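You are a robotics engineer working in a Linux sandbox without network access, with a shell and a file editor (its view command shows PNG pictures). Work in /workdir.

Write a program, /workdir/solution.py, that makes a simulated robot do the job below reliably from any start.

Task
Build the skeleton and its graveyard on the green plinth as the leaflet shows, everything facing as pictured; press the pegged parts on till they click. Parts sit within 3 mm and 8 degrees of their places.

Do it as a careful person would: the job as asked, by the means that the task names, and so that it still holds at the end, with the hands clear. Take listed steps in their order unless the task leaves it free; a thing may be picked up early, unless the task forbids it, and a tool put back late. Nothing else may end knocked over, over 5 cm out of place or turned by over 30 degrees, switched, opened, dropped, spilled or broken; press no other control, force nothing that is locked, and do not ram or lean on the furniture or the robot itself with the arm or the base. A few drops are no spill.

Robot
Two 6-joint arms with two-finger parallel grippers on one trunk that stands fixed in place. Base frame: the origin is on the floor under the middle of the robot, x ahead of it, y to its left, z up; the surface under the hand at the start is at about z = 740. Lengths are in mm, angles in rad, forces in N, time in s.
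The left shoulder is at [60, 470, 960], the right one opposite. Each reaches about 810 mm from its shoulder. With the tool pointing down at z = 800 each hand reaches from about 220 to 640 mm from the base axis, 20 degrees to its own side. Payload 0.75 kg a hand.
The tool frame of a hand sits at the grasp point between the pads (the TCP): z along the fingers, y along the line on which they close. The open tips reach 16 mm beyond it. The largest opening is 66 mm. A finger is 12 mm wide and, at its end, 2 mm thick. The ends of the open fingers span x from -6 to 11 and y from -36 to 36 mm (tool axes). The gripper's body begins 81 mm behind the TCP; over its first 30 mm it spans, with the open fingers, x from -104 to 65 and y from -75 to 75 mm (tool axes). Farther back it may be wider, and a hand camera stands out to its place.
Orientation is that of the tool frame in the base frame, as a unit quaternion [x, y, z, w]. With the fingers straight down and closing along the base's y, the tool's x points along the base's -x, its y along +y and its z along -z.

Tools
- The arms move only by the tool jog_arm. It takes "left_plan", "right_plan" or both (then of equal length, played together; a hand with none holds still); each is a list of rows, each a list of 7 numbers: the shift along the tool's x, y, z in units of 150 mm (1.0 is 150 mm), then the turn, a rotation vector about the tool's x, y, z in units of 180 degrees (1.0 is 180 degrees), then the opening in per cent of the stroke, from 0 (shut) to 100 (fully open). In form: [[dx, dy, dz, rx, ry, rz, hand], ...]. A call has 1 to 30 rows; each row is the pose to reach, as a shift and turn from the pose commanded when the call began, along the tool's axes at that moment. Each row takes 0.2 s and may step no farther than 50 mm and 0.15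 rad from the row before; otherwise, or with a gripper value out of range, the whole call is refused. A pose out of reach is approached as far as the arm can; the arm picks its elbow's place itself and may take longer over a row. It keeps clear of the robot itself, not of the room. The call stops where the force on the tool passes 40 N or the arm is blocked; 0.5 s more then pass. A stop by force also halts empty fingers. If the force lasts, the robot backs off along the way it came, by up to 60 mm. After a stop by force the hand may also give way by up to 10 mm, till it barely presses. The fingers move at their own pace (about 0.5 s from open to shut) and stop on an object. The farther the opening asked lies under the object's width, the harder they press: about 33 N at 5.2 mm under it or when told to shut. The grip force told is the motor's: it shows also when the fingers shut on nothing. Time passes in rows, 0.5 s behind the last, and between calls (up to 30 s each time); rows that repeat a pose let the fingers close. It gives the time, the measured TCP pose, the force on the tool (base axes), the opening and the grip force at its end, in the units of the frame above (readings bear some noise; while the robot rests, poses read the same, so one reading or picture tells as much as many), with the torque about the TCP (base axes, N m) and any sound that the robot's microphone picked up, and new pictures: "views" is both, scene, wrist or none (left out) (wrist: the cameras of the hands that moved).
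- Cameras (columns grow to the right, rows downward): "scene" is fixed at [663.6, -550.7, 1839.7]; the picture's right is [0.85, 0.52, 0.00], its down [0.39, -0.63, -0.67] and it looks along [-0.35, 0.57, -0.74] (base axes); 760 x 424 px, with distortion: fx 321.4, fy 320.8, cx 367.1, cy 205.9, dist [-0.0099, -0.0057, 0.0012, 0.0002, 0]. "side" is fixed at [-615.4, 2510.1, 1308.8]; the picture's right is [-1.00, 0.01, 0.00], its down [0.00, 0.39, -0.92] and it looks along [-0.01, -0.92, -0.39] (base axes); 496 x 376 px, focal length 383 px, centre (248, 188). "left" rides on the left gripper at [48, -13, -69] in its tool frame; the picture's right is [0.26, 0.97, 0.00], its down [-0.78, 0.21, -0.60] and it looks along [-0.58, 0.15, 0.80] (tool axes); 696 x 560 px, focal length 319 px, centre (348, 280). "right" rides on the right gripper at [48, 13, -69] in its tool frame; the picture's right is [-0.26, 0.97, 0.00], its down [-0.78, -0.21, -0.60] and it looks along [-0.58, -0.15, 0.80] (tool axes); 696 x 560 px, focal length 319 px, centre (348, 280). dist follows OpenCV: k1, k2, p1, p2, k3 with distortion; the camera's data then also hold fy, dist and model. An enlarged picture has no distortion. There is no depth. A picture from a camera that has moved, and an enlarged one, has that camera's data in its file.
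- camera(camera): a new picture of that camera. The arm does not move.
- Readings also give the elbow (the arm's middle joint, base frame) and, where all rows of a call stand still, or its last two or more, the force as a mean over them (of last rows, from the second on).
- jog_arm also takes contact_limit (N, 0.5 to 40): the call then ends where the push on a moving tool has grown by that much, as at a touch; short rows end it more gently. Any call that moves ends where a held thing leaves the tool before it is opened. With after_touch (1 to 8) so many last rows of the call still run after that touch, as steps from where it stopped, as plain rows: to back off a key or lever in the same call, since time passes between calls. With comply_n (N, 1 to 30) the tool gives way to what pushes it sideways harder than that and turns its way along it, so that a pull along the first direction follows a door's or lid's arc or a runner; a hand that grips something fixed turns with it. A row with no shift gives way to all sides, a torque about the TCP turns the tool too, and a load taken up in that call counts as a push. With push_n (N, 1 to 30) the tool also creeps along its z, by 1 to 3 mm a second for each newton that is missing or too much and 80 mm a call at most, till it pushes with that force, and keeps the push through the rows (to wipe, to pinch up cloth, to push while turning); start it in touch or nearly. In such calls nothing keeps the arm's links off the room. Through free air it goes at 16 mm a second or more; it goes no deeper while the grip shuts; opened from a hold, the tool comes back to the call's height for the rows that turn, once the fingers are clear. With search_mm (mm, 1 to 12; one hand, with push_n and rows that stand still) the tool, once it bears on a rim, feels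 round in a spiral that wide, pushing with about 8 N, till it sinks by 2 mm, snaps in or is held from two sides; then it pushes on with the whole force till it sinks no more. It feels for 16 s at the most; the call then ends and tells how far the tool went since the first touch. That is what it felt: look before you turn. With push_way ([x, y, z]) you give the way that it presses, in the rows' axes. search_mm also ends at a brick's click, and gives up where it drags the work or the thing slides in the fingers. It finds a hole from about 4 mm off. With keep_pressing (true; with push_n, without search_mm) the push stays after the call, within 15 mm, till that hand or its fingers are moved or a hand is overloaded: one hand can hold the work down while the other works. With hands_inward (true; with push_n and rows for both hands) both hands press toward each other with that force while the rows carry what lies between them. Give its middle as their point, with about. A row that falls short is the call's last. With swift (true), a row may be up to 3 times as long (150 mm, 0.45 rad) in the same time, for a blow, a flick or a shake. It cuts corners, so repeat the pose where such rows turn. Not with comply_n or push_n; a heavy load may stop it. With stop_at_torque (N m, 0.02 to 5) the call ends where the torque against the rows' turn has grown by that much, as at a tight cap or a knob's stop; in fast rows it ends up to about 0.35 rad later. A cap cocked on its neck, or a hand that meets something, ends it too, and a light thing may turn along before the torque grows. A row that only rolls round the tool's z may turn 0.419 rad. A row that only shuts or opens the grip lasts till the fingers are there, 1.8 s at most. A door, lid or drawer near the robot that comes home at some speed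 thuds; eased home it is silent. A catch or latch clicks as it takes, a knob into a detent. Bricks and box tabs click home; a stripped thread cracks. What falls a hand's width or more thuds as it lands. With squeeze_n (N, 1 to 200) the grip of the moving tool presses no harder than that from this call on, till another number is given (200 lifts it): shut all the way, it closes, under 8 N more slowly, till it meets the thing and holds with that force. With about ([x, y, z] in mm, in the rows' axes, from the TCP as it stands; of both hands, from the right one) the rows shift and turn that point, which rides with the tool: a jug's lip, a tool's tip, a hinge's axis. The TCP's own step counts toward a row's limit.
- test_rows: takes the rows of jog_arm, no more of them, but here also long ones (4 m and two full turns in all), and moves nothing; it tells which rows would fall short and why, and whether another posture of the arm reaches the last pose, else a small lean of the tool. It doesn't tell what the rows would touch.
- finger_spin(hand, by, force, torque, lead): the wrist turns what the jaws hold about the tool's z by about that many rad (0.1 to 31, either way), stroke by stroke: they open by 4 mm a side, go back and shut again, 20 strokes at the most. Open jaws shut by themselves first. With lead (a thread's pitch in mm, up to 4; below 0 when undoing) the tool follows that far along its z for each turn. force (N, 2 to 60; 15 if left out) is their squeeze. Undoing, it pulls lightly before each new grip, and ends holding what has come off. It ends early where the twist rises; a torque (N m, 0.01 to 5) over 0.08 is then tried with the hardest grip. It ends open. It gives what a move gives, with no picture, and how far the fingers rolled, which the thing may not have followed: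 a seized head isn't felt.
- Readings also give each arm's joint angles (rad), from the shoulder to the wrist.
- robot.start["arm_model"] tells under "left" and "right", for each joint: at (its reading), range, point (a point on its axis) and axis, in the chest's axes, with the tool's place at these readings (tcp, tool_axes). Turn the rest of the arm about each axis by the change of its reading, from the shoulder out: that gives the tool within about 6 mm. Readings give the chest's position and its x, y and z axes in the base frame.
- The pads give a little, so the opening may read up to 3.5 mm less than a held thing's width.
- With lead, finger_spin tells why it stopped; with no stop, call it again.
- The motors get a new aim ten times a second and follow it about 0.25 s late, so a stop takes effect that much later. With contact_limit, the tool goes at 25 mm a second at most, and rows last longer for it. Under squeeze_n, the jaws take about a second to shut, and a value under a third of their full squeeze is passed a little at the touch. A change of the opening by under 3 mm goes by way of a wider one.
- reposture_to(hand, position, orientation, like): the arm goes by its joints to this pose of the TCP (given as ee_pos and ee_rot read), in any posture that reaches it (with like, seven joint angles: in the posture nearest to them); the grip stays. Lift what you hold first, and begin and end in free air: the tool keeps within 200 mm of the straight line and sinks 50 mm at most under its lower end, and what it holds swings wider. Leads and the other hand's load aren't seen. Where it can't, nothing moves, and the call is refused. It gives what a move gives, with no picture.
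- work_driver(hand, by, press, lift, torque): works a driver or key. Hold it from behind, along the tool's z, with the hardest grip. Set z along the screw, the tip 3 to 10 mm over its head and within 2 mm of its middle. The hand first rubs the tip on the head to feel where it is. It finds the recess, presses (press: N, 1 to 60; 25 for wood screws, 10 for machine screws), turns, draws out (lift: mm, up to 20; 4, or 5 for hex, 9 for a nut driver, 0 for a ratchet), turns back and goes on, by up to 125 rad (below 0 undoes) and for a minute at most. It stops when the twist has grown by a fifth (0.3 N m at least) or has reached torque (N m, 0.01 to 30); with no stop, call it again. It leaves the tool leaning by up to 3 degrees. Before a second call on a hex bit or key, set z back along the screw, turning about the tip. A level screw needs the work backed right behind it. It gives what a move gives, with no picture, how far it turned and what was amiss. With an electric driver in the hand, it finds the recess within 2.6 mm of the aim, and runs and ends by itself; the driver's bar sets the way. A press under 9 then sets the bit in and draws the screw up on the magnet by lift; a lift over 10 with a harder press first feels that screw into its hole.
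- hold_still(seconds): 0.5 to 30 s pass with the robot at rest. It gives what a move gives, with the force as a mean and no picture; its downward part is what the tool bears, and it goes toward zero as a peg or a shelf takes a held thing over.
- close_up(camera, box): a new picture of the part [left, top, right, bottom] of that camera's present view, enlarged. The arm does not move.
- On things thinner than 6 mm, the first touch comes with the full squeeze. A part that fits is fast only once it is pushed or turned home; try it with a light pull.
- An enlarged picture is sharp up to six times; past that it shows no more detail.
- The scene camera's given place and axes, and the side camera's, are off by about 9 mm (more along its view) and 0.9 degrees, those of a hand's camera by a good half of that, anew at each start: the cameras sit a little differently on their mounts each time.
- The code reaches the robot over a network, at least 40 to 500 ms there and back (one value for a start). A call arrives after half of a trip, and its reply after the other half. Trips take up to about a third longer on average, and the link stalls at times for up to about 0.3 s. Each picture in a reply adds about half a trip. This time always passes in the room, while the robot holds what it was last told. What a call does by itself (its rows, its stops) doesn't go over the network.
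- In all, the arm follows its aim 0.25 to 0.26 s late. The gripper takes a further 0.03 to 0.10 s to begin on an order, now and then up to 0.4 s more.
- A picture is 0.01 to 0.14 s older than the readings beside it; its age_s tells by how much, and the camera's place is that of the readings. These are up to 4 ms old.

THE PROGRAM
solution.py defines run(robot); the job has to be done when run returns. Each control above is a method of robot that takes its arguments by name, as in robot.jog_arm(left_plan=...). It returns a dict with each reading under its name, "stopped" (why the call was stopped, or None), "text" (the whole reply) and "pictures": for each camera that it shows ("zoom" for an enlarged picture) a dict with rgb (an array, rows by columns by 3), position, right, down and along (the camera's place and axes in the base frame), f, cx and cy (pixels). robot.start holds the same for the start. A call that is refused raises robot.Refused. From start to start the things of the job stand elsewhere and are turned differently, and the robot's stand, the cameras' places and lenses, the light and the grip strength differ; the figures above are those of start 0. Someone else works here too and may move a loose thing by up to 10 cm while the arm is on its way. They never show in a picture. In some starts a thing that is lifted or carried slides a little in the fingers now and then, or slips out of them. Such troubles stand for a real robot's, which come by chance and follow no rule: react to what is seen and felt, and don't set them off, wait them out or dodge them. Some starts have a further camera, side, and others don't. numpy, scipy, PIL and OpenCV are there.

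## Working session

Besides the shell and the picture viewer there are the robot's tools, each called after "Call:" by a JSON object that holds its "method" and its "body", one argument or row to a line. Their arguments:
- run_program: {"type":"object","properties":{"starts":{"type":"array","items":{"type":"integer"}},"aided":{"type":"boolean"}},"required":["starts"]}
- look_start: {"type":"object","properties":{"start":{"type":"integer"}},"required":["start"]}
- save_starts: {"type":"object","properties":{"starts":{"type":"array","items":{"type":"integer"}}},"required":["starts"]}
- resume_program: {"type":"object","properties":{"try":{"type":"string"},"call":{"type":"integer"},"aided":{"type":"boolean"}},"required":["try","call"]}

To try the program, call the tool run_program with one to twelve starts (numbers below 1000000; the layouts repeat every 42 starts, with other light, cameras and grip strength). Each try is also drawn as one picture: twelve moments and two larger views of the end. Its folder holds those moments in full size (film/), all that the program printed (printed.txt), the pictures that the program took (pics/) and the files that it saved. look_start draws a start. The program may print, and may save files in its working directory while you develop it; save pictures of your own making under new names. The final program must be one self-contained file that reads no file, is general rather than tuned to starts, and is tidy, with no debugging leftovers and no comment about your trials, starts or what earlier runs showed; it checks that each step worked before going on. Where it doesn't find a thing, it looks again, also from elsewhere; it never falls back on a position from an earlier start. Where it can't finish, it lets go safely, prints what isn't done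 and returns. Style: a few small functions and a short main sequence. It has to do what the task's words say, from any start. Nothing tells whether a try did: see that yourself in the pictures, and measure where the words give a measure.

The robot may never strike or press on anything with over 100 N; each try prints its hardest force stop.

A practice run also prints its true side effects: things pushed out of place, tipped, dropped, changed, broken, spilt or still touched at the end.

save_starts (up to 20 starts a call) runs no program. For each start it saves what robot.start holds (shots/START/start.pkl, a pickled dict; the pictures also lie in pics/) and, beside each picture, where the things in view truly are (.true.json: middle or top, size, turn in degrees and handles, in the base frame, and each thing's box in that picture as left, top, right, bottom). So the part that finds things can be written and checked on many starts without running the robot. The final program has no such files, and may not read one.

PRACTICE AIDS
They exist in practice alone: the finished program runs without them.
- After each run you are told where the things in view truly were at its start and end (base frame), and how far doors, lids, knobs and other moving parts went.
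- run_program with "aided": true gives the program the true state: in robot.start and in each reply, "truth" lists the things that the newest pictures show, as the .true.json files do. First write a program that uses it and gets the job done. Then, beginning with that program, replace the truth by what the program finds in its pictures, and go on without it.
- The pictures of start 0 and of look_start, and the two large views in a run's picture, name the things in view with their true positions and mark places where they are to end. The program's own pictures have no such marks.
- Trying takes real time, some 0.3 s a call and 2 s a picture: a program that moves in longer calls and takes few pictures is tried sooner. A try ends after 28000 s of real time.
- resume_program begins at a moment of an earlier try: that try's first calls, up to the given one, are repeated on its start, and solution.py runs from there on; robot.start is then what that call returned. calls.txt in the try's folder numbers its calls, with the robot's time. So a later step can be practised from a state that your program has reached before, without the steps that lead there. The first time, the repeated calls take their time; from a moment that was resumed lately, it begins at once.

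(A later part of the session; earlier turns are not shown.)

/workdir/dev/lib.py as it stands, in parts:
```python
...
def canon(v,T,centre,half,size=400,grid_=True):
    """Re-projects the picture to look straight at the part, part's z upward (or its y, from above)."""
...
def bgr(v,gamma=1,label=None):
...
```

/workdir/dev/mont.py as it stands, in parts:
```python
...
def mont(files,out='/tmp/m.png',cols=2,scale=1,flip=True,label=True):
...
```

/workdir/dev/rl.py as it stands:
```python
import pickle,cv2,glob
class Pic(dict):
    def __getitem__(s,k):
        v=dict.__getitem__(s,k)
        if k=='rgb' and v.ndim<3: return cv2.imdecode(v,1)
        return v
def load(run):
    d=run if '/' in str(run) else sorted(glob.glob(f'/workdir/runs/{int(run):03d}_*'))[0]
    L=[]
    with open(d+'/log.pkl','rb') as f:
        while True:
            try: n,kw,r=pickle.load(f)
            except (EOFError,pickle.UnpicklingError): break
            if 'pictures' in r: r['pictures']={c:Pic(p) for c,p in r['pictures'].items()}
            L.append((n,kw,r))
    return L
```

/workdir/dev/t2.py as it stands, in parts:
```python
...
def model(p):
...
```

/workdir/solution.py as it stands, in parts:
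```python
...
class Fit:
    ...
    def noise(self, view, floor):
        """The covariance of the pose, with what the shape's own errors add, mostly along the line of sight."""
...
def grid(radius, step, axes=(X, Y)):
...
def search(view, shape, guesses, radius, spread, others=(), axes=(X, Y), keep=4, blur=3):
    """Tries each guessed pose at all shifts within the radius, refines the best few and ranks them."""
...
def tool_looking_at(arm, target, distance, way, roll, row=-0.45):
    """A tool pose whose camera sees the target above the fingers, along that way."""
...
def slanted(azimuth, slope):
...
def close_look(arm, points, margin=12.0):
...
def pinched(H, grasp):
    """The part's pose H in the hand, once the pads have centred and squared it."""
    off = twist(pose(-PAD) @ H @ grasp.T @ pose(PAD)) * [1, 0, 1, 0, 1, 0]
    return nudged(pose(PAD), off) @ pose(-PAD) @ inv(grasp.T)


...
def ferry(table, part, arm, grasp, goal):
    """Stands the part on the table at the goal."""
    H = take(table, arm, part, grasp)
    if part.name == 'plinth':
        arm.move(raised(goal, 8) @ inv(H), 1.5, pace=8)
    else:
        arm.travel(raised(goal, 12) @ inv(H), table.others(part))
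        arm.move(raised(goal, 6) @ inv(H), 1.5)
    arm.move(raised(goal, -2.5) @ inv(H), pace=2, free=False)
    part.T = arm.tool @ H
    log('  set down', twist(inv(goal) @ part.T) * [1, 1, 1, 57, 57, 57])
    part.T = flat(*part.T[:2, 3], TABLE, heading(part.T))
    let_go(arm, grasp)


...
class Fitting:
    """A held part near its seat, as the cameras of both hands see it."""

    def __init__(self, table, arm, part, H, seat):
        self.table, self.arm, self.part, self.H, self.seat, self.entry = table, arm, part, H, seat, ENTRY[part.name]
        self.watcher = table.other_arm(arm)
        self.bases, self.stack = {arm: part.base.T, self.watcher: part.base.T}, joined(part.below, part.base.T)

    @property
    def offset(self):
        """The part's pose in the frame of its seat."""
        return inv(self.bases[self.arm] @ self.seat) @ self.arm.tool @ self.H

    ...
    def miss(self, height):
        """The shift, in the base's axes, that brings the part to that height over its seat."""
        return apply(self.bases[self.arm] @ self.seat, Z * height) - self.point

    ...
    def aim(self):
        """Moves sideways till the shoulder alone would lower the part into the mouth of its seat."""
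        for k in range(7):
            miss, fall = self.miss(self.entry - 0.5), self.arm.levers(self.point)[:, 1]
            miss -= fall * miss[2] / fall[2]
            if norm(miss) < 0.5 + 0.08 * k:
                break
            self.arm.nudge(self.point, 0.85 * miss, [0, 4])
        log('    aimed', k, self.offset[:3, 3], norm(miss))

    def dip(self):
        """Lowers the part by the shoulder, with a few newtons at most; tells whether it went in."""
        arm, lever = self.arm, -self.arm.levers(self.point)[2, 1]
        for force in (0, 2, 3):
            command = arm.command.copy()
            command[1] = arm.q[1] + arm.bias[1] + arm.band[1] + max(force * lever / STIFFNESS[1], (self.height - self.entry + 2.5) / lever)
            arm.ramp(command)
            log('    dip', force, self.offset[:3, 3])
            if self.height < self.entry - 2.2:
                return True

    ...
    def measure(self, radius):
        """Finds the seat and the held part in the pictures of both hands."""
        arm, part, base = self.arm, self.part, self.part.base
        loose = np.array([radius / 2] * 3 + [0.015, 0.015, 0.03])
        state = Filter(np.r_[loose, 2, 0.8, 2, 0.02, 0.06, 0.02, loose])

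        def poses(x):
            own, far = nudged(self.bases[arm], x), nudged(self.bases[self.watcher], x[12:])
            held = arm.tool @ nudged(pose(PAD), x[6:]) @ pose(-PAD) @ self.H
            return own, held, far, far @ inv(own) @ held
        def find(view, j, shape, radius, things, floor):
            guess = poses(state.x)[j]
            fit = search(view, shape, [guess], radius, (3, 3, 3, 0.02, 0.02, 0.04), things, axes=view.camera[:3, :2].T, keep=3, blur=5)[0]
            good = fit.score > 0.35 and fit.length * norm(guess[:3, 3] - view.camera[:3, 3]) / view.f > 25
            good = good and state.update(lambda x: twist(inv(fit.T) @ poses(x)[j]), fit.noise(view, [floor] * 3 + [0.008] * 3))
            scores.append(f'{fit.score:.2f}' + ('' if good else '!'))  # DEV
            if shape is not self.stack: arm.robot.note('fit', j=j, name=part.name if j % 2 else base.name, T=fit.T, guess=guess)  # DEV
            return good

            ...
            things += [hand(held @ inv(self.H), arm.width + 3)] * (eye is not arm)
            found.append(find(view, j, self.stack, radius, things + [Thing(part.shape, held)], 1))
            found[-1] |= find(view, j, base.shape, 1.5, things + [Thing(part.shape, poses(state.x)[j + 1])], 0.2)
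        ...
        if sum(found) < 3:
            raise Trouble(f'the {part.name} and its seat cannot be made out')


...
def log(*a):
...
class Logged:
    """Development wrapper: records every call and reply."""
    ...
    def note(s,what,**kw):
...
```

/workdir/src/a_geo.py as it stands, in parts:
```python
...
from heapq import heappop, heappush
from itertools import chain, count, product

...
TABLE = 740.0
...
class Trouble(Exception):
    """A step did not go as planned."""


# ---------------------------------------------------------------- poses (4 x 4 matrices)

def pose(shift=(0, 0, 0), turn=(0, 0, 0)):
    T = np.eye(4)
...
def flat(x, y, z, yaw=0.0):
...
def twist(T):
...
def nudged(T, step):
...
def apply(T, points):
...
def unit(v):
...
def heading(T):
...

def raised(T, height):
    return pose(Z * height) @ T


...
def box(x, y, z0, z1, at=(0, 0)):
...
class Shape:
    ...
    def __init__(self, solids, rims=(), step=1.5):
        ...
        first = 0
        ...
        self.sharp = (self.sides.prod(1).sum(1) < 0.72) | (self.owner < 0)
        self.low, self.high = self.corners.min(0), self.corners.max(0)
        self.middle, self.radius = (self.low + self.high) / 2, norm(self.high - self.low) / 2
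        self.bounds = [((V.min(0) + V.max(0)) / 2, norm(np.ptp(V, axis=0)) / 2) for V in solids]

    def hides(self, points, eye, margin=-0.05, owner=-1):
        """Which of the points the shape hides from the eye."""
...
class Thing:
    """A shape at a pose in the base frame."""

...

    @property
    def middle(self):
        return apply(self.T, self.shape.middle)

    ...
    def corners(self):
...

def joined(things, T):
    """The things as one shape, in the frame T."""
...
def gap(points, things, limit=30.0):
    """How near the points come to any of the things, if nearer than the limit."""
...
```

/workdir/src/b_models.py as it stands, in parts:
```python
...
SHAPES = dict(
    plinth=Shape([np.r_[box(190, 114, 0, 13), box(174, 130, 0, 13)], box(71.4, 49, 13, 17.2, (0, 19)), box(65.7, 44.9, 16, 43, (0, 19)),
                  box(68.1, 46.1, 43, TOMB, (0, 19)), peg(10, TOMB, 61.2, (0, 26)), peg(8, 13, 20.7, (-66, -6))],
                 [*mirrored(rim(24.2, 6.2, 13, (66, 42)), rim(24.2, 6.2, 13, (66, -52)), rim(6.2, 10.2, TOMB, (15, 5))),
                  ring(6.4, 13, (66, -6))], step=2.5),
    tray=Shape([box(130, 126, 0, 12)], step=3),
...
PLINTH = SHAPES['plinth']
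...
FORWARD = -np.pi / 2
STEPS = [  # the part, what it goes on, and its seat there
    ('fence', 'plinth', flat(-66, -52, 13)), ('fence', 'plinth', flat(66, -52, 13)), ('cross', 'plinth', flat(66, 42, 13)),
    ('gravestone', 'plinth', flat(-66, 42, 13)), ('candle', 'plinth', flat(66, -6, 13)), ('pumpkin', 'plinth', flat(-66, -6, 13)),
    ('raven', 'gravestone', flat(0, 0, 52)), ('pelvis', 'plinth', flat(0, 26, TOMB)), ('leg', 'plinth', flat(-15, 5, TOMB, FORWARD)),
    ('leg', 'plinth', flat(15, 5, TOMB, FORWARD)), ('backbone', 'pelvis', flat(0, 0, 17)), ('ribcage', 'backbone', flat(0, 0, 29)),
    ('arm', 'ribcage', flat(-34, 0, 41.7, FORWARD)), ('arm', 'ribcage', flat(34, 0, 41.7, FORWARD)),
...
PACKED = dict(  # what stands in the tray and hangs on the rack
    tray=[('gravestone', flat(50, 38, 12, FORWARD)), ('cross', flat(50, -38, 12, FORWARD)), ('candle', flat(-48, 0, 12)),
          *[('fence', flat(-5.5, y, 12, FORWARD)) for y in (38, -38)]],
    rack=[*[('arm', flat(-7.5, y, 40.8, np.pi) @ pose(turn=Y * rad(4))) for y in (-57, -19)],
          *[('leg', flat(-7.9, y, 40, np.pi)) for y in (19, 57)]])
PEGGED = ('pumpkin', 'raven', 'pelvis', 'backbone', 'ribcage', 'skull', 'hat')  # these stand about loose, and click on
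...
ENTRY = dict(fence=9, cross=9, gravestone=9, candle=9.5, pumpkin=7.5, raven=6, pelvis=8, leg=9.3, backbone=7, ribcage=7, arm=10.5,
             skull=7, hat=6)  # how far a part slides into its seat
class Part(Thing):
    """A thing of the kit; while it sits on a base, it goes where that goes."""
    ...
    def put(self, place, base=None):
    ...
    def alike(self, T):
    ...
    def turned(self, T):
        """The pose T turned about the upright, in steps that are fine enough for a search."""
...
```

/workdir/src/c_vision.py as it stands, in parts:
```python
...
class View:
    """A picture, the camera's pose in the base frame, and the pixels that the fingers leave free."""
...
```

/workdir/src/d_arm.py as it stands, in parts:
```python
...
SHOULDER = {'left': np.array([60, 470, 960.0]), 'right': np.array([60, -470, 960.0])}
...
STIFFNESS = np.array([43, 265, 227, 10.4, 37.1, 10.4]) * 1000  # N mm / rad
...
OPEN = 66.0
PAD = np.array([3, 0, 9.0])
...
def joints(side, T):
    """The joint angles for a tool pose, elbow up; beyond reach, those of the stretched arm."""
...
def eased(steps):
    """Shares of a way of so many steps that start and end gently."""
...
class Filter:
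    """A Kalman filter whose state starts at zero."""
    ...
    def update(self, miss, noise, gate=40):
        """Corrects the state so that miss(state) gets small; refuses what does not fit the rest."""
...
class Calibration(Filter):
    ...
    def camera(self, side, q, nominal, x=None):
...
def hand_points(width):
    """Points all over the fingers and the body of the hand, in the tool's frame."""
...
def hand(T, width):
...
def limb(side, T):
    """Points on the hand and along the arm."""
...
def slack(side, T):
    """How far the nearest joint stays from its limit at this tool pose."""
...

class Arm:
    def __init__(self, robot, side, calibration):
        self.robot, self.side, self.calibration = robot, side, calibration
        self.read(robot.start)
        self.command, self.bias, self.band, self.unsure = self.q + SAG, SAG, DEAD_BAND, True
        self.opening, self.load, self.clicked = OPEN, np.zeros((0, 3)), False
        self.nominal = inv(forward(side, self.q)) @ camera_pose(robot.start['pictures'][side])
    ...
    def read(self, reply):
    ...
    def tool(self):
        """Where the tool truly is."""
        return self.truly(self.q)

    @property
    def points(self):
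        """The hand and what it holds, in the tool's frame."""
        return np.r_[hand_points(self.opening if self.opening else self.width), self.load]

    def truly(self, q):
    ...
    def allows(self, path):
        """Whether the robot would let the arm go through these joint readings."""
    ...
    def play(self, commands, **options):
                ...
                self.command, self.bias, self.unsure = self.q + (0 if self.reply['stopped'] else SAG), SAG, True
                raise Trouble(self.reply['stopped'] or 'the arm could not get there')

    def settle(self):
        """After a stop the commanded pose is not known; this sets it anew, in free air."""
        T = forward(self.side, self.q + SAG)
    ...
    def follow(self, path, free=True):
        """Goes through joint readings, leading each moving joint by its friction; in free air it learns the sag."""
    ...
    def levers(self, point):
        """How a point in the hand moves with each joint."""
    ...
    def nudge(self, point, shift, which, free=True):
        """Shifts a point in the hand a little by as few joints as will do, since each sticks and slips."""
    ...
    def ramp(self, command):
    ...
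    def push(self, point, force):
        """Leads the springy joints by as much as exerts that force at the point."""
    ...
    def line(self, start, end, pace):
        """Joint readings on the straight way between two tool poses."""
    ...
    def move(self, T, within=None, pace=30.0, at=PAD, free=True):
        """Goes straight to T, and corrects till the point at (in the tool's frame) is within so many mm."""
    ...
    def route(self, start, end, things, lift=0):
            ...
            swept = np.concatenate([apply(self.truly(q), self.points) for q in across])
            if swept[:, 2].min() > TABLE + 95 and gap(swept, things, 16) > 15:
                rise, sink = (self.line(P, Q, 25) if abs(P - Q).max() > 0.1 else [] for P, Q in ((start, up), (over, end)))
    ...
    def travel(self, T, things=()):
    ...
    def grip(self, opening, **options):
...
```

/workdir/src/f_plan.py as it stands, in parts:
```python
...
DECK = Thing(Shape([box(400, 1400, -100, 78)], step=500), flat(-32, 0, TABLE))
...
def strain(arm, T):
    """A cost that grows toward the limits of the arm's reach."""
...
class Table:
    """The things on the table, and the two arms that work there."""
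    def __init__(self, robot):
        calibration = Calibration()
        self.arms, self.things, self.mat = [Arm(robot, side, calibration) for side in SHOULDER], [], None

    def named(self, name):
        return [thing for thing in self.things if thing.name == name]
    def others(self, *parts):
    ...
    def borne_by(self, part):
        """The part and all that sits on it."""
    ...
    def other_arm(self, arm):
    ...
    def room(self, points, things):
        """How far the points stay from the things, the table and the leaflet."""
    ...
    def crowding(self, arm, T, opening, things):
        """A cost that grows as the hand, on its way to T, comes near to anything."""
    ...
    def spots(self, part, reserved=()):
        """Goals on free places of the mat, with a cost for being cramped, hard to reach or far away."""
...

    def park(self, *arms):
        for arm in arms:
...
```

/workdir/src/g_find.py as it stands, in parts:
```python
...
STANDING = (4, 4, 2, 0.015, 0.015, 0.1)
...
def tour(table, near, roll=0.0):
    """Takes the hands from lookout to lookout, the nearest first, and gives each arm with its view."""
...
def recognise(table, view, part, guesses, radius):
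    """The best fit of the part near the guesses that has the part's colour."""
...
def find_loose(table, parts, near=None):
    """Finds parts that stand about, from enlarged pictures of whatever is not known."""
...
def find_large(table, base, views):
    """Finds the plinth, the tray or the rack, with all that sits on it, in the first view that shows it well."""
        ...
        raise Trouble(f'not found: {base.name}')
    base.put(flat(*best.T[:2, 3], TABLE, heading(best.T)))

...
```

View /workdir/start0/pics/000_scene.png

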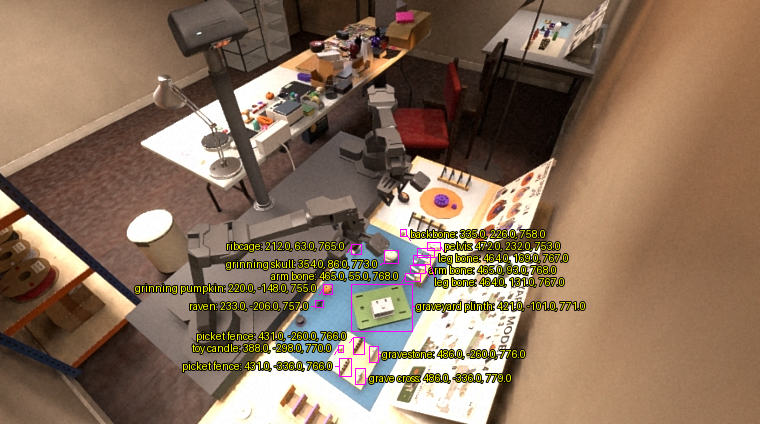

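```bash
cd /workdir/dev; cat v1.py gather.py parts.py t23.py | head -120
```

```text
from show import *
P=pickle.load(open('parts1.pkl','rb'))
def v1(name,idx):
    out=[]
    for i in idx:
        d=P[name][i]; v=View(d,d['camera']); v.free=d['free']; v.T=d['T']; v.label=f"{i} {d['label']} {'H' if d['held'] else ''}{'W' if d['watcher'] else ''}"; v.others=[Thing(Shape(s,step=50),T) for s,T in d['others']]; out.append(v)
    return out
if __name__=='__main__':
    if len(sys.argv)==1:
        for k,v in P.items(): print(k,[f"{i}:{d['run']}{'H' if d['held'] else ''}{'W' if d['watcher'] else ''}{d['score']:.2f}"[:] for i,d in enumerate(v)])
    else:
        ims=[]
        for a in sys.argv[1:]:
            n,idx=a.split(':')
            ims+=[cv2.resize(bgr(v,1),(345,345),interpolation=cv2.INTER_CUBIC) for v in v1(n,map(int,idx.split(',')))]
        mont(ims,cols=4,flip=False)
from fits import *
P={}
for run in sys.argv[1:]:
    V=[v for v in measures(run) if any(n['what']=='fit' for n in v.notes)]
    for a,b in zip(V[::2],V[1::2]):
        Fa,Fb=([n for n in v.notes if n['what']=='fit'] for v in (a,b))
        if len(Fa)<2 or len(Fb)<2: continue
        for v,F in ((a,Fa),(b,Fb)):
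            for n,m in (F,F[::-1]):
                sh=SHAPES[n['name']]; oth=[Thing(SHAPES[m['name']],m['T'])]
                if v is b: oth.append(hand(Fb[1]['T']@inv(Fa[1]['T'])@a.tool,a.width+3))
                f=refine(v,sh,n['T'],(2,2,2,.02,.02,.02),oth,(3,))
                if f.score>.33 and f.length>250:
                    w=canon(v,n['T'],sh.middle,sh.radius+5,int(2*(sh.radius+5)*(5.5 if sh.radius<80 else 3)))
                    P.setdefault(n['name'],[]).append(dict(rgb=w.rgb,f=w.f,cx=w.centre[0]+.5,cy=w.centre[1]+.5,camera=w.camera,free=w.free,T=n['T'],others=[(o.shape.solids,o.T) for o in oth],label=w.label,score=f.score,held=n['j']%2,watcher=v is b,run=run))
pickle.dump(P,open('parts1.pkl','wb'))
for k,v in P.items(): print(k,[f"{i}:{d['label']} {d['score']:.2f}" for i,d in enumerate(v) if d['watcher']][:14],len(v))
from lib import *
Lg,cal,arms,V=replay(13)
P={}
for v in V:
    if v.note and v.note['what']=='part':
        v.maps={}; P.setdefault(v.note['thing']['name'],[]).append(v)
pickle.dump({k:[dict(rgb=v.rgb,f=v.f,cx=v.centre[0]+.5,cy=v.centre[1]+.5,camera=v.camera,free=v.free,T=v.note['T'],size=v.note['thing']['size']) for v in vs] for k,vs in P.items()},open('parts0.pkl','wb'))
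from lib import *
import time
exec(open('common.py').read().split('def begin')[0])
def find_mat(views):
    points=[]
    for view in views:
        r,g,b=np.moveaxis(cv2.GaussianBlur(view.image,(0,0),1.5),2,0)
        blue=cv2.morphologyEx(np.uint8((b>1.08*r)&(g>1.05*r)&(b>0.3)&(view.free>0)),cv2.MORPH_OPEN,np.ones((7,7)))
        P=view.ground(np.argwhere(blue)[::7,::-1],TABLE)
        points.append(P[norm(P-view.camera[:3,3],axis=1)<600,:2])
    cells,n=np.unique((np.concatenate(points)//5),axis=0,return_counts=True)
    return np.percentile(cells[n>2]*5+2.5,[0.5,99.5],axis=0)
def sights(view):
    dx,dy=(cv2.Sobel(view.image,-1,i,1-i,scale=1/8) for i in (1,0))
    free=cv2.erode(view.free,np.ones((5,5)))[...,None]
    w=free/np.sqrt((dx*dx+dy*dy).sum(2,keepdims=True)+0.03**2)
    dx,dy=dx*w,dy*w
    xx,xy,yy=(cv2.GaussianBlur(a.sum(2),(0,0),9) for a in (dx*dx,dx*dy,dy*dy))
    c=(xx+yy)/2-np.hypot((xx-yy)/2,xy)
    peaks=np.argwhere((c==cv2.dilate(c,np.ones((21,21))))&(c>0.015)&(view.free>0))
    return view.ground(peaks[:,::-1],TABLE+18),c[tuple(peaks.T)],c
def truth(Lg):
    out={}
    for n,kw,r in Lg:
        if 'truth' in r:
            t=r['truth']; t=t['things'] if isinstance(t,dict) else t
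            for x in t: out[x['name'],tuple(x['centre'][:2])]=x
    return list(out.values())
if __name__=='__main__':
  ims=[]
  for s in (5,12,24,35,7,26):
    Lg,cal,arms,V=replay(f'/workdir/runs/030_start{s}')
    V=[v for v in V if v.note and v.note['what']=='wide']
    th=truth(Lg); stone=[t for t in th if t['name']=='gravestone'][0]['centre'][:2]
    mat=find_mat(V); print(s,(mat-stone).ravel())
    S=[sights(v) for v in V]
    for t in th:
        if t['name'] in('grinning pumpkin','raven','pelvis','backbone','ribcage','grinning skull','top hat'):
            row=[]
            for v,(P,c,_) in zip(V,S):
                p=np.array(t['centre']); px=v.pixel(p); ang=np.degrees(np.arccos(unit(v.camera[:3,3]-p)[2]))
                if ang<40 and v.at(v.free,px):
                    d=norm(P[:,:2]-p[:2],axis=1); k=d.argmin(); row.append(f'{ang:.0f}:{d[k]:.0f}mm/{c[k]*100:.1f}')
            print('  ',t['name'][-7:],*row)
    if s in(35,7):
      for v,(P,c,C) in zip(V,S):
        im=bgr(v,1,' ')
        for p,k in zip(P,c):
            if (p[:2]>mat[0]-[40,110]).all() and (p[:2]<mat[1]+[60,110]).all() and unit(v.camera[:3,3]-p)[2]>.77: cv2.circle(im,tuple(np.int32(v.pixel(p))),int(3+k*100),(0,255,0),2)
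        ims.append(cv2.resize(im[::-1,::-1],None,fx=.55,fy=.55,interpolation=cv2.INTER_AREA))
  mont(ims,cols=4,flip=False)
```

```bash
cd /workdir/dev; rm -f /tmp/m.png; python - <<'P'
from lib import *
P=pickle.load(open('parts0.pkl','rb'))
print({k:len(v) for k,v in P.items()})
ims=[]
for d in P['grinning pumpkin'][:12]:
    v=View(d,d['camera']); v.free=d['free']
    w=canon(v,d['T'],SHAPES['pumpkin'].middle,26,230)
    ims.append(bgr(w))
mont(ims,cols=6,flip=False)
P
```

```text
{'grave cross': 8, 'toy candle': 8, 'top hat': 8, 'gravestone': 8, 'picket fence': 8, 'raven': 8, 'grinning pumpkin': 8, 'arm bone': 8, 'ribcage': 8, 'grinning skull': 8, 'leg bone': 8, 'backbone': 8, 'pelvis': 8}
```

View /tmp/m.png

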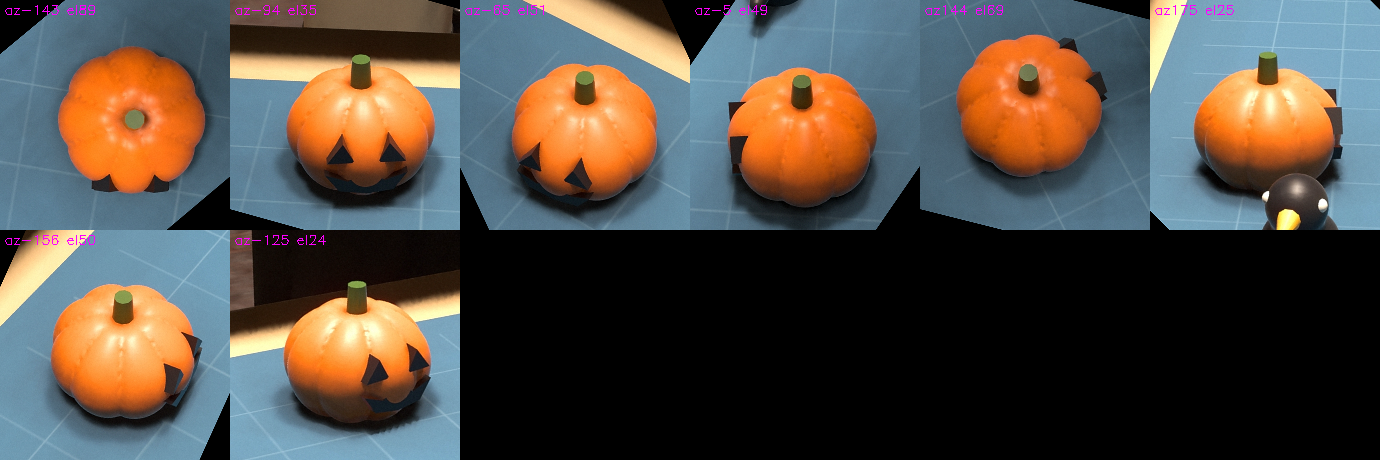

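```bash
cd /workdir; python - <<'P'
import re
p='src/d_arm.py'; s=open(p).read()
s=s.replace('''class Arm:
    def __init__''','''class Arm:
    """One arm with its hand and camera. To the part that it holds it is the base."""
    stack = []

    def __init__''')
s=s.replace("self.opening, self.load, self.clicked = OPEN, np.zeros((0, 3)), False","self.opening, self.held, self.grasp, self.clicked = OPEN, None, None, False")
s=s.replace('''        return self.truly(self.q)

''','''        return self.truly(self.q)

    T = tool

''')
s=s.replace('''        return np.r_[hand_points(self.opening if self.opening else self.width), self.load]
''','''        points = hand_points(self.opening or self.width)
        return np.r_[points, apply(self.held.place, self.held.shape.some)] if self.held else points
''')
s=s.replace("gap(swept, things, 16) > 15","gap(swept, [thing for thing in things if thing is not self.held], 16) > 15")
s=s.replace('''                raise Trouble(self.reply['stopped'] or 'the arm could not get there')
''','''                raise Trouble(self.reply['stopped'] or 'the arm could not get there')
            if self.held and self.width < self.grasp.width / 2 - 1:
                raise Trouble(f'the {self.held.name} slipped out')
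''')
open(p,'w').write(s)
p='src/a_geo.py'; s=open(p).read()
s=s.replace('''        self.low, self.high = self.corners.min(0), self.corners.max(0)
''','''        self.some = self.points[np.searchsorted(np.cumsum(self.lengths), np.linspace(0, self.lengths.sum(), 250, endpoint=False))]
        self.low, self.high = self.corners.min(0), self.corners.max(0)
''')
s=s.replace('''def raised(T, height):''','''def level(T):
    return flat(*T[:2, 3], TABLE, heading(T))


def raised(T, height):''')
open(p,'w').write(s)
p='src/g_find.py'; s=open(p).read()
s=s.replace("base.put(flat(*best.T[:2, 3], TABLE, heading(best.T)))","base.put(level(best.T))")
open(p,'w').write(s)
P
cat > src/h_hands.py <<'P'


# ---------------------------------------------------------------- taking and setting down

def locate(table, arm, thing, radius):
    """Measures where a thing that stands on the table is, with all that it bears; tells how far it has moved."""
    borne, was = table.borne_by(thing), level(thing.T)
    view = close_look(arm, np.concatenate([part.corners for part in borne]), 10 + 2 * radius)
    if thing.name in PEGGED:
        same, other = (recognise(table, view, thing, guesses, radius) for guesses in ([was], thing.turned(was)))
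        fit = other if other.evidence > 1.15 * same.evidence else same
    else:
        guesses = [was @ pose(turn=Z * a) for a in rad([-5, 0, 5])]
        fit = search(view, joined(borne, thing.T), guesses, radius, STANDING, table.others(*borne), keep=6, blur=5)[0]
    log('  locate', thing.name, fit.score, fit.length / thing.shape.radius, twist(inv(was) @ fit.T) * D)
    arm.robot.note('fit', name=thing.name, T=fit.T)  # DEV
    if fit.score < 0.45 or fit.length < 2 * thing.shape.radius:
        raise Lost(thing)
    thing.put(fit.T)
    return twist(inv(was) @ fit.T)


def sighted(table, arm, part, T, radius):
    """The part's pose as the hand's camera sees it, near T."""
    things = [Thing(other.shape, T @ inv(part.T) @ other.T) for other in table.others(part)]
    view = close_look(arm, apply(T, part.shape.corners), 10 + 2 * radius)
    fit = search(view, part.shape, [T], radius, STANDING, things, keep=3, blur=5)[0]
    log('  sighted', part.name, fit.score, twist(inv(T) @ fit.T) * D)
    arm.robot.note('fit', name=part.name, T=fit.T)  # DEV
    if fit.score < 0.33:
        raise Lost(part)
    return fit.T


def pinched(H, grasp):
    """The part's pose H in the hand, once the pads have centred and squared it."""
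    off = twist(pose(-PAD) @ H @ grasp.T @ pose(PAD)) * [1, 0, 1, 0, 1, 0]
    return nudged(pose(PAD), off) @ pose(-PAD) @ inv(grasp.T)


def take(table, arm, part, grasp):
    """Grips the part and lifts it a little."""
    arm.opening, arm.grasp = grasp.opening, grasp
    arm.travel(part.T @ grasp.T @ pose(-Z * (110 if part.name == 'plinth' else 65)), table.things)
    moved = locate(table, arm, part.stack[-1], 25)
    if norm(moved[:2]) > 18 or abs(moved[5]) > rad(12):
        raise Trouble(f'the {part.name} stands otherwise than was thought')
    T = sighted(table, arm, part, part.T, 4)
    arm.move(T @ grasp.T @ pose(-Z * 24), 2)
    T = sighted(table, arm, part, T, 4)
    arm.move(T @ grasp.T, 1, pace=10)
    H = pinched(inv(arm.tool) @ T, grasp)
    arm.grip(0)
    log('  width', arm.width, grasp.width, twist(H @ grasp.T)[:3])
    if abs(arm.width - grasp.width + 1.5) > 3.5:
        raise Lost(part)
    arm.held = part
    part.put(H, arm)
    arm.move(raised(arm.tool, 8 if part.name == 'plinth' else 18), pace=4, free=False)


def let_go(arm):
    arm.held = None
    arm.grip(min(OPEN, arm.grasp.width + 8))
    arm.move(arm.tool @ pose(-Z * 45), pace=10, free=False)


def low_way(table, arm, goal):
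    """Joint readings that carry the held part over the goal, as low as the things on the way allow."""
    part, start = arm.held, level(arm.held.T)
    turn, shift = twist(inv(start) @ goal)[5], goal[:3, 3] - start[:3, 3]
    for height, angle, lag in product((8, 35, 60, 85), (turn, turn - 2 * np.pi * np.sign(turn)), (1, 0.5, 2)):
        shares = eased(max(norm(shift) / 10, abs(angle) / 0.07, 1))
        poses = [pose(shift * s + Z * height) @ start @ pose(turn=Z * angle * s ** lag) @ inv(part.place) for s in [0, *shares]]
        path = arm.line(arm.tool, poses[0], 8) + [arm.aim(T) for T in poses]
        if (min(slack(arm.side, T) for T in poses) > 0.04 and abs(np.diff(path, axis=0)).max() < 0.5
                and gap(np.concatenate([apply(T, arm.points) for T in poses]), table.others(part)) > 10 and arm.allows(path)):
            log('  low way', height, angle, lag)
            return path


def set_down(table, arm, goal):
    """Stands the held part on the table at the goal."""
    part = arm.held
    path = low_way(table, arm, goal) if part.name == 'plinth' else None
    if path:
        arm.follow(path, free=False)
    else:
        arm.travel(raised(goal, 14) @ inv(part.place), table.things)
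    arm.move(raised(goal, 7) @ inv(part.place), 1.5, pace=8)
    arm.move(raised(goal, -2.5) @ inv(part.place), pace=2, free=False)
    log('  set down', twist(inv(goal) @ part.T) * D)
    part.put(level(part.T))
    let_go(arm)


def ferry(table, part, goals):
    """Takes a part that can stand to one of the goals on the table."""
    plan = table.plan(part, goals)
    if not plan:
        raise Trouble(f'no hand can move the {part.name}')
    arm, grasp, goal = plan
    take(table, arm, part, grasp)
    set_down(table, arm, goal)


# ---------------------------------------------------------------- fitting a part to its seat

def watching_poses(table, watcher, worker, hover, joint, base):
    """Poses from which the free arm's camera sees the joint well, from another side than the working hand's."""
    things = table.others(worker.held)
    blocks = [*things, DECK, hand(hover, worker.width + 4)]
    marks = joint + grid(10, 10, (X, Y, Z))
    own = unit(joint - (hover @ worker.nominal)[:3, 3])
    busy = np.concatenate([limb(worker.side, raised(hover, h)) for h in (-20, 20)])
    ranked, used = [], []
    for distance, slope, azimuth in product((210, 270, 340, 420), rad([45, 60, 72]), rad(np.arange(0, 360, 15))):
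        way = slanted(azimuth, slope)
        eye = joint - way * distance
        if norm(eye - SHOULDER[watcher.side]) < 720:
            hidden = np.any([t.shape.hides(apply(inv(t.T), marks), apply(inv(t.T), eye)) for t in blocks if t is not base], axis=0)
            ranked.append((distance / 200 + 4 * hidden.mean() + 3 * (own @ way) ** 2 - slope, distance, way, azimuth))
    for cost, distance, way, azimuth in sorted(ranked, key=lambda item: item[0]):
        poses = [tool_looking_at(watcher, joint, distance, way, azimuth + roll) for roll in rad(np.arange(0, 360, 30))]
        for T in sorted(poses, key=lambda T: abs(joints(watcher.side, T)[[3, 5]]).sum()):
            points = apply(T, hand_points(OPEN))
            if (all(way @ other < 0.93 for other in used) and slack(watcher.side, T) > 0.12 and points[:, 2].min() > TABLE + 30
                    and table.room(points, table.neighbours) > 11 and gap(points, things) > 25
                    and cdist(limb(watcher.side, T), busy).min() > 60 and watcher.way(T, blocks)):
                log('  watch', cost, distance, way, joints(watcher.side, T))
                used.append(way)
                yield T


class Fitting:
    """A held part near its seat, as the cameras of both hands see it."""

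    def __init__(self, table, arm, base, seat):
        self.table, self.arm, self.watcher, self.part = table, arm, table.other_arm(arm), arm.held
        self.base, self.seat, self.entry = base, seat, ENTRY[arm.held.name]
        self.built = table.borne_by(base.stack[-1])
        self.bases, self.model = {arm: base.T}, joined(self.built, base.T)

    @property
    def offset(self):
        """The part's pose in the frame of its seat."""
        return inv(self.bases[self.arm] @ self.seat) @ self.part.T

    @property
    def point(self):
        return self.part.T[:3, 3]

    @property
    def height(self):
        return self.offset[2, 3]

    def tool_at(self, height):
        return self.bases[self.arm] @ self.seat @ pose(Z * height) @ inv(self.part.place)

    def miss(self, height):
        """The shift, in the base's axes, that brings the part to that height over its seat."""
        return apply(self.bases[self.arm] @ self.seat, Z * height) - self.point

    def hover(self, height):
        if norm(twist(self.offset)[3:]) > rad(1.5) or norm(self.miss(height)) > 7:
            self.arm.move(self.tool_at(height + 1), pace=3)
        for _ in range(4):
            if not -1 < self.height - height < 1.5:
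                self.arm.nudge(self.point, self.miss(height), [0, 1, 4])

    def aim(self):
        """Moves sideways till the shoulder alone would lower the part into the mouth of its seat."""
        for k in range(7):
            miss, fall = self.miss(self.entry - 0.5), self.arm.levers(self.point)[:, 1]
            miss -= fall * miss[2] / fall[2]
            if norm(miss) < 0.5 + 0.08 * k:
                break
            self.arm.nudge(self.point, 0.85 * miss, [0, 4])
        log('    aimed', k, self.offset[:3, 3], norm(miss))

    def dip(self):
        """Lowers the part by the shoulder, with a few newtons at most; tells whether it went in."""
        arm, lever = self.arm, -self.arm.levers(self.point)[2, 1]
        for force in (0, 2, 3):
            command, lead = arm.command.copy(), max(force * lever / STIFFNESS[1], (self.height - self.entry + 2.5) / lever)
            command[1] = arm.q[1] + arm.bias[1] + arm.band[1] + lead
            arm.ramp(command)
            log('    dip', force, self.offset[:3, 3])
            if self.height < self.entry - 2.2:
                return True

    def peck(self):
        """One try at the mouth of the seat; tells whether the part is in it."""
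        self.hover(self.entry + 2.5)
        self.aim()
        self.measure()
        self.aim()
        dipped = self.dip()
        self.measure()
        return self.arm.clicked or (dipped and self.height < self.entry - 1.8 and norm(self.offset[:2, 3]) < 2.5)

    def press(self):
        """Pushes the part home, a pegged one till it clicks; tells whether it is there."""
        arm, pegged = self.arm, self.part.name in PEGGED
        if not arm.clicked:
            arm.nudge(self.point, self.miss(0), [0, 1, 4], free=False)
        for force in (2, 4, 6, 8, 11, 14, 17):
            if arm.clicked or (not pegged and force > 2 and self.height < 0.6) or self.height < -3 or norm(self.offset[:2, 3]) > 4:
                break
            arm.push(self.point, -Z * force)
            log('    press', force, twist(self.offset) * D, arm.force, arm.width)
        arm.push(self.point, 0 * Z)
        self.measure()
        return arm.clicked if pegged else abs(self.height) < 1.5 and norm(self.offset[:2, 3]) < 2

    def blocks(self, eye, held):
        """What may hide the work from that hand's camera, apart from the work itself."""
        shift = self.bases[eye] @ inv(self.base.T)
        things = [Thing(thing.shape, shift @ thing.T) for thing in self.table.others(self.part, *self.built)]
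        return things + [hand(held @ inv(self.part.place), self.arm.width + 3)] * (eye is self.watcher)

    def lock_on(self, eye, radius):
        """Finds the whole work roughly in a wide picture."""
        guess = self.bases.setdefault(eye, self.bases[self.arm])
        view = close_look(eye, apply(guess, self.model.corners), 10 + radius)
        fit = search(view, self.model, [guess @ pose(turn=Z * a) for a in rad([-3, 0, 3])], radius, (6, 6, 6, 0.02, 0.02, 0.05),
                     self.blocks(eye, self.part.T) + [self.part], axes=view.camera[:3, :2].T, keep=6, blur=5)[0]
        log('  lock', eye.side, fit.score, fit.length, twist(inv(guess) @ fit.T) * D)
        eye.robot.note('fit', name=self.base.name, T=fit.T)  # DEV
        if fit.score < 0.45 or fit.length < 150:
            raise Lost(self.base.stack[-1])
        self.bases[eye] = fit.T

    def feel(self):
        """Finds how the part sits in the fingers, where it may have slid or swung."""
        arm, part = self.arm, self.part
        view = close_look(arm, part.corners, 30)
        guesses = [arm.tool @ pose(PAD, Y * a) @ pose(-PAD) @ part.place for a in rad(np.arange(-24, 25, 6))]
        same, other = (search(view, part.shape, some, radius, (3, 3, 3, 0.05, 0.05, 0.05), axes=arm.tool[:3, [0, 2]].T, keep=keep, blur=5)[0]
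                       for some, radius, keep in (([part.T], 2, 1), (guesses, 12, 6)))
        log('  feel', same.score, other.score, same.evidence, other.evidence, twist(pose(-PAD) @ inv(arm.tool) @ other.T @ inv(part.place) @ pose(PAD)) * D)
        arm.robot.note('fit', name=part.name, T=other.T)  # DEV
        if other.score > 0.45 and other.evidence > 1.3 * same.evidence:
            part.put(pinched(inv(arm.tool) @ other.T, arm.grasp), arm)

    def measure(self, radius=3):
        """Finds the seat and the held part in the pictures of both hands."""
        arm, part, base = self.arm, self.part, self.base
        loose = np.array([radius / 2] * 3 + [0.015, 0.015, 0.03])
        state = Filter(np.r_[loose, 2, 0.8, 2, 0.02, 0.06, 0.02, loose])

        def poses(x):
            own, far = nudged(self.bases[arm], x), nudged(self.bases[self.watcher], x[12:])
            held = arm.tool @ nudged(pose(PAD), x[6:]) @ pose(-PAD) @ part.place
            return own, held, far, far @ inv(own) @ held

        def find(view, j, shape, radius, things, floor):
            guess = poses(state.x)[j]
            fit = search(view, shape, [guess], radius, (3, 3, 3, 0.02, 0.02, 0.04), things, axes=view.camera[:3, :2].T, keep=3, blur=5)[0]
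            good = fit.score > 0.38 and fit.length > 25
            good = good and state.update(lambda x: twist(inv(fit.T) @ poses(x)[j]), fit.noise(view, [floor] * 3 + [0.008] * 3))
            scores.append(f'{fit.score:.2f}' + ('' if good else '!'))  # DEV
            if shape is not self.model: arm.robot.note('fit', j=j, name=part.name if j % 2 else base.name, T=fit.T, guess=guess)  # DEV
            return good

        found = []
        scores = []  # DEV
        for j, eye in ((0, arm), (2, self.watcher)):
            seat, held = self.bases[eye] @ self.seat, poses(state.x)[j + 1]
            depth = 30 if j else seat[2, 3] - TABLE - 13
            view = close_look(eye, np.r_[apply(held, part.shape.corners), apply(seat, box(*[60 + depth / 2] * 2, -depth, 0))], 6)
            things = self.blocks(eye, held)
            whole = find(view, j, self.model, radius, things + [Thing(part.shape, held)], 1)
            things += [Thing(thing.shape, poses(state.x)[j] @ inv(base.T) @ thing.T) for thing in self.built if thing is not base]
            near = find(view, j, base.shape, 1.5, things + [Thing(part.shape, poses(state.x)[j + 1])], 0.2)
            found += [whole or near, find(view, j + 1, part.shape, radius + 1, things + [Thing(base.shape, poses(state.x)[j])], 0.2)]
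        self.bases[arm], held, self.bases[self.watcher], _ = poses(state.x)
        part.put(inv(arm.tool) @ held, arm)
        log('  measure', twist(self.offset) * D, 'dH', state.x[6:12] * D, 'dB', state.x[:3], state.x[12:15], *scores)
        if not all(found[2:]) or not any(found[:2]):
            raise Trouble(f'the {part.name} and its seat cannot be made out')

    def insert(self):
        """Brings the part over its seat and works it in, watched from one side after the other; tells whether it is home."""
        table, arm, watcher = self.table, self.arm, self.watcher
        arm.travel(self.tool_at(self.entry + 35), table.things)
        self.feel()
        self.lock_on(arm, 25)
        arm.move(self.tool_at(self.entry + 14), 2, pace=10)
        joint = apply(self.base.T @ self.seat, Z * self.entry)
        arm.clicked, watcher.opening = False, OPEN
        for T in islice(watching_poses(table, watcher, arm, arm.tool, joint, self.base), 3):
            watcher.travel(T, [*table.things, DECK, hand(arm.tool, arm.width + 4)])
            try:
                self.lock_on(watcher, 25)
                self.measure(6)
                if any(self.peck() and self.press() for _ in range(6)):
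                    return True
            except Trouble as trouble:
                log('  TROUBLE in insert:', trouble)
                if arm.clicked or arm.unsure or arm.width < arm.grasp.width / 2 - 1:
                    break
            arm.move(self.tool_at(self.entry + 14), pace=4, free=False)
        return arm.clicked


def fit_in(table, arm, base, seat):
    """Puts the held part into its seat on the base."""
    part, fitting = arm.held, Fitting(table, arm, base, seat)
    if not fitting.insert():
        raise Trouble(f'the {part.name} would not go in')
    plinth = base.stack[-1]
    part.put(seat, base)
    let_go(arm)
    for eye in table.arms:  # DEV
        close_look(eye, apply(fitting.bases[eye] @ seat, part.shape.corners), 20)  # DEV
        arm.robot.note('placed', name=part.name, T=fitting.bases[eye] @ seat)  # DEV
    plinth.put(level(fitting.bases[arm] @ inv(base.T) @ plinth.T))
    table.park(fitting.watcher)
P
cat > src/i_main.py <<'P'


# ---------------------------------------------------------------- the job

def recover(table, trouble):
    """Gets the hands clear after a trouble, and looks for what was lost."""
    lost = trouble.args[0] if isinstance(trouble, Lost) else None
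    for arm in sorted(table.arms, key=lambda arm: arm.held is not None):
        if arm.held and arm.width < arm.grasp.width / 2 - 1:
            lost = arm.held
            lost.put(level(lost.T))
            arm.held = None
        if not arm.held and not arm.opening:
            let_go(arm)
        if not arm.held:
            table.park(arm)
    if lost:
        lost = lost.stack[-1]
        if lost.name in PEGGED:
            find_loose(table, [lost], lost.T[:2, 3])
        elif lost.name in ('plinth', *PACKED):
            find_large(table, lost, (view for _, view in tour(table, lost.T[:2, 3])))
        else:
            raise SystemExit(f'dropped {lost.name}')  # DEV


def insist(table, step, *details):
    """Repeats a step till it tells that it is done."""
    trouble = None
    for _ in range(12):
        try:
            if trouble:
                recover(table, trouble)
            trouble = None
            if step(table, *details):
                return
        except Trouble as error:
            log('TROUBLE', repr(error))
            trouble = error
    raise trouble or Trouble('the tries ran out')


def bring_plinth(table):
    """Sets the plinth where both hands reach and see it well, after clearing that place."""
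    plinth, = table.named('plinth')
    holders = [thing for thing in table.things if thing.name in PACKED]
    stations = [flat(max(310, table.mat[0, 0] + 65) + dx, dy - 20, TABLE, FORWARD) for dx in (0, -20) for dy in (0, 20, -20, 40, -40)]
    station = Thing(PLINTH, max(stations, key=lambda T: gap(apply(T, PLINTH.some), holders, 20)))
    off = twist(inv(station.T) @ plinth.T)
    if norm(off[:2]) < 25 and abs(off[5]) < rad(10):
        return True
    for arm in table.arms:
        if arm.held:
            set_down(table, arm, table.free_goal(arm, [station]))
    blockers = [thing for thing in table.things if thing.name in PEGGED and gap(thing.corners, [station]) < 15]
    if blockers:
        ferry(table, blockers[0], table.spots(blockers[0], [station]))
    else:
        ferry(table, plinth, [(station.T, 0)])


def add_part(table, part, base, seat):
    """Takes the part to its seat, by way of a handier place if need be."""
    arm = part.base
    if arm not in table.arms:
        goals = [(T, 0) for T in part.alike(base.T @ seat)]
        plan = table.plan(part, goals, 5 if part.name in PEGGED and part not in table.ferried else np.inf)
        if not plan:
            ferry(table, part, table.spots(part))
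            table.ferried.append(part)
            return False
        arm, grasp, goal = plan
        take(table, arm, part, grasp)
        arm.seat = inv(base.T) @ goal
    fit_in(table, arm, base, arm.seat)
    return True


def build(table, todo):
    survey(table)
    insist(table, bring_plinth)
    while todo:
        name, base, seat = todo[0]
        checkpoint(table, name, todo)  # DEV
        part = next(part for part in table.named(name) if part.stack[-1].name != 'plinth')
        insist(table, add_part, part, table.named(base)[0], seat)
        todo.pop(0)
P
python - <<'P'
p='/workdir/src/a_geo.py'; s=open(p).read()
s=s.replace("import chain, count, product","import chain, count, islice, product")
s=s.replace('''    """A step did not go as planned."""
''','''    """A step did not go as planned."""


class Lost(Trouble):
    """A thing is not where it was thought to be."""
''')
open(p,'w').write(s)
p='/workdir/src/f_plan.py'; s=open(p).read()
s=s.replace("for side in SHOULDER], [], None\n","for side in SHOULDER], [], None\n        self.ferried = []\n")
s=s.replace('''    def park(self, *arms):''','''    def free_goal(self, arm, reserved=()):
        """The best free place for what the arm holds."""
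        def cost(spot):
            T = spot[0] @ inv(arm.held.place)
            return spot[1] + strain(arm, T) + self.crowding(arm, T, arm.grasp.opening, self.others(arm.held))
        return min(self.spots(arm.held, reserved), key=cost)[0]

    def park(self, *arms):''')
open(p,'w').write(s)
p='/workdir/src/b_models.py'; s=open(p).read()
s=s.replace('''    @property
    def T(self):
        return self.base.T''','''    def __repr__(self):
        return self.name

    @property
    def T(self):
        return self.base.T''')
open(p,'w').write(s)
P
cat > dev/common.py <<'P'

def things(reply):
    t = reply['truth']
    return t['things'] if isinstance(t, dict) else t

def true_pose(t):
    return flat(*t['centre'][:2], t['foot_top_z'][0], rad(t['yaw']))

NAMES = {'gravestone': 'gravestone', 'grave cross': 'cross', 'picket fence': 'fence', 'toy candle': 'candle', 'top hat': 'hat', 'leg bone': 'leg', 'graveyard plinth': 'plinth',
         'arm bone': 'arm', 'backbone': 'backbone', 'pelvis': 'pelvis', 'ribcage': 'ribcage', 'grinning skull': 'skull', 'raven': 'raven', 'grinning pumpkin': 'pumpkin'}

def checkpoint(table, label, todo):
    robot = table.arms[0].robot
    arms = [(a.command, a.bias, a.band, a.unsure, a.opening, a.nominal) for a in table.arms]
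    th = [(t.name, t.place, table.things.index(t.base) if t.base else None) for t in table.things]
    cal = table.arms[0].calibration
    robot.note('state', label=label, n=robot.n, state=(cal.x, cal.P, arms, th, table.mat, len(todo)))
    log('=====', label.upper(), 'call', robot.n, 'real', round(_time.time() - robot.t0))

def restore(robot, state):
    x, P, arms, th, mat, left = state
    robot.start['pictures'] = {s: robot.camera(camera=s)['pictures'][s] for s in ('left', 'right')}
    table = Table(robot); table.mat = mat
    cal = table.arms[0].calibration; cal.x, cal.P = x, P
    for a, s in zip(table.arms, arms): a.command, a.bias, a.band, a.unsure, a.opening, a.nominal = s
    table.things = [Part(n, T) for n, T, _ in th]
    for t, (_, _, b) in zip(table.things, th):
        if b is not None: t.base = table.things[b]
    robot.note('cal', x=cal.x, P=cal.P)
    return table, STEPS[len(STEPS) - left:]
P
cat > dev/m10.py <<'P'

def run(robot):
    import traceback
    global survey, bring_plinth
    robot = Logged(robot); robot.t0 = _time.time()
    robot.n = globals().get('N0', 0)
    if 'STATE' in globals():
        table, todo = restore(robot, STATE)
        survey, bring_plinth = (lambda t: 0), (lambda t: True)
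    else:
        table, todo = Table(robot), list(STEPS)
    try:
        build(table, todo)
        table.park(*table.arms)
    except BaseException as e:
        log(traceback.format_exc()); print('FAILED', repr(e))
    print('left', len(todo), 'real', round(_time.time() - robot.t0))
    robot.camera(camera='scene')
P
dev/build.sh dev/m10.py; python -m pyflakes solution.py 2>/dev/null | head
```

```text
1675 solution.py
```

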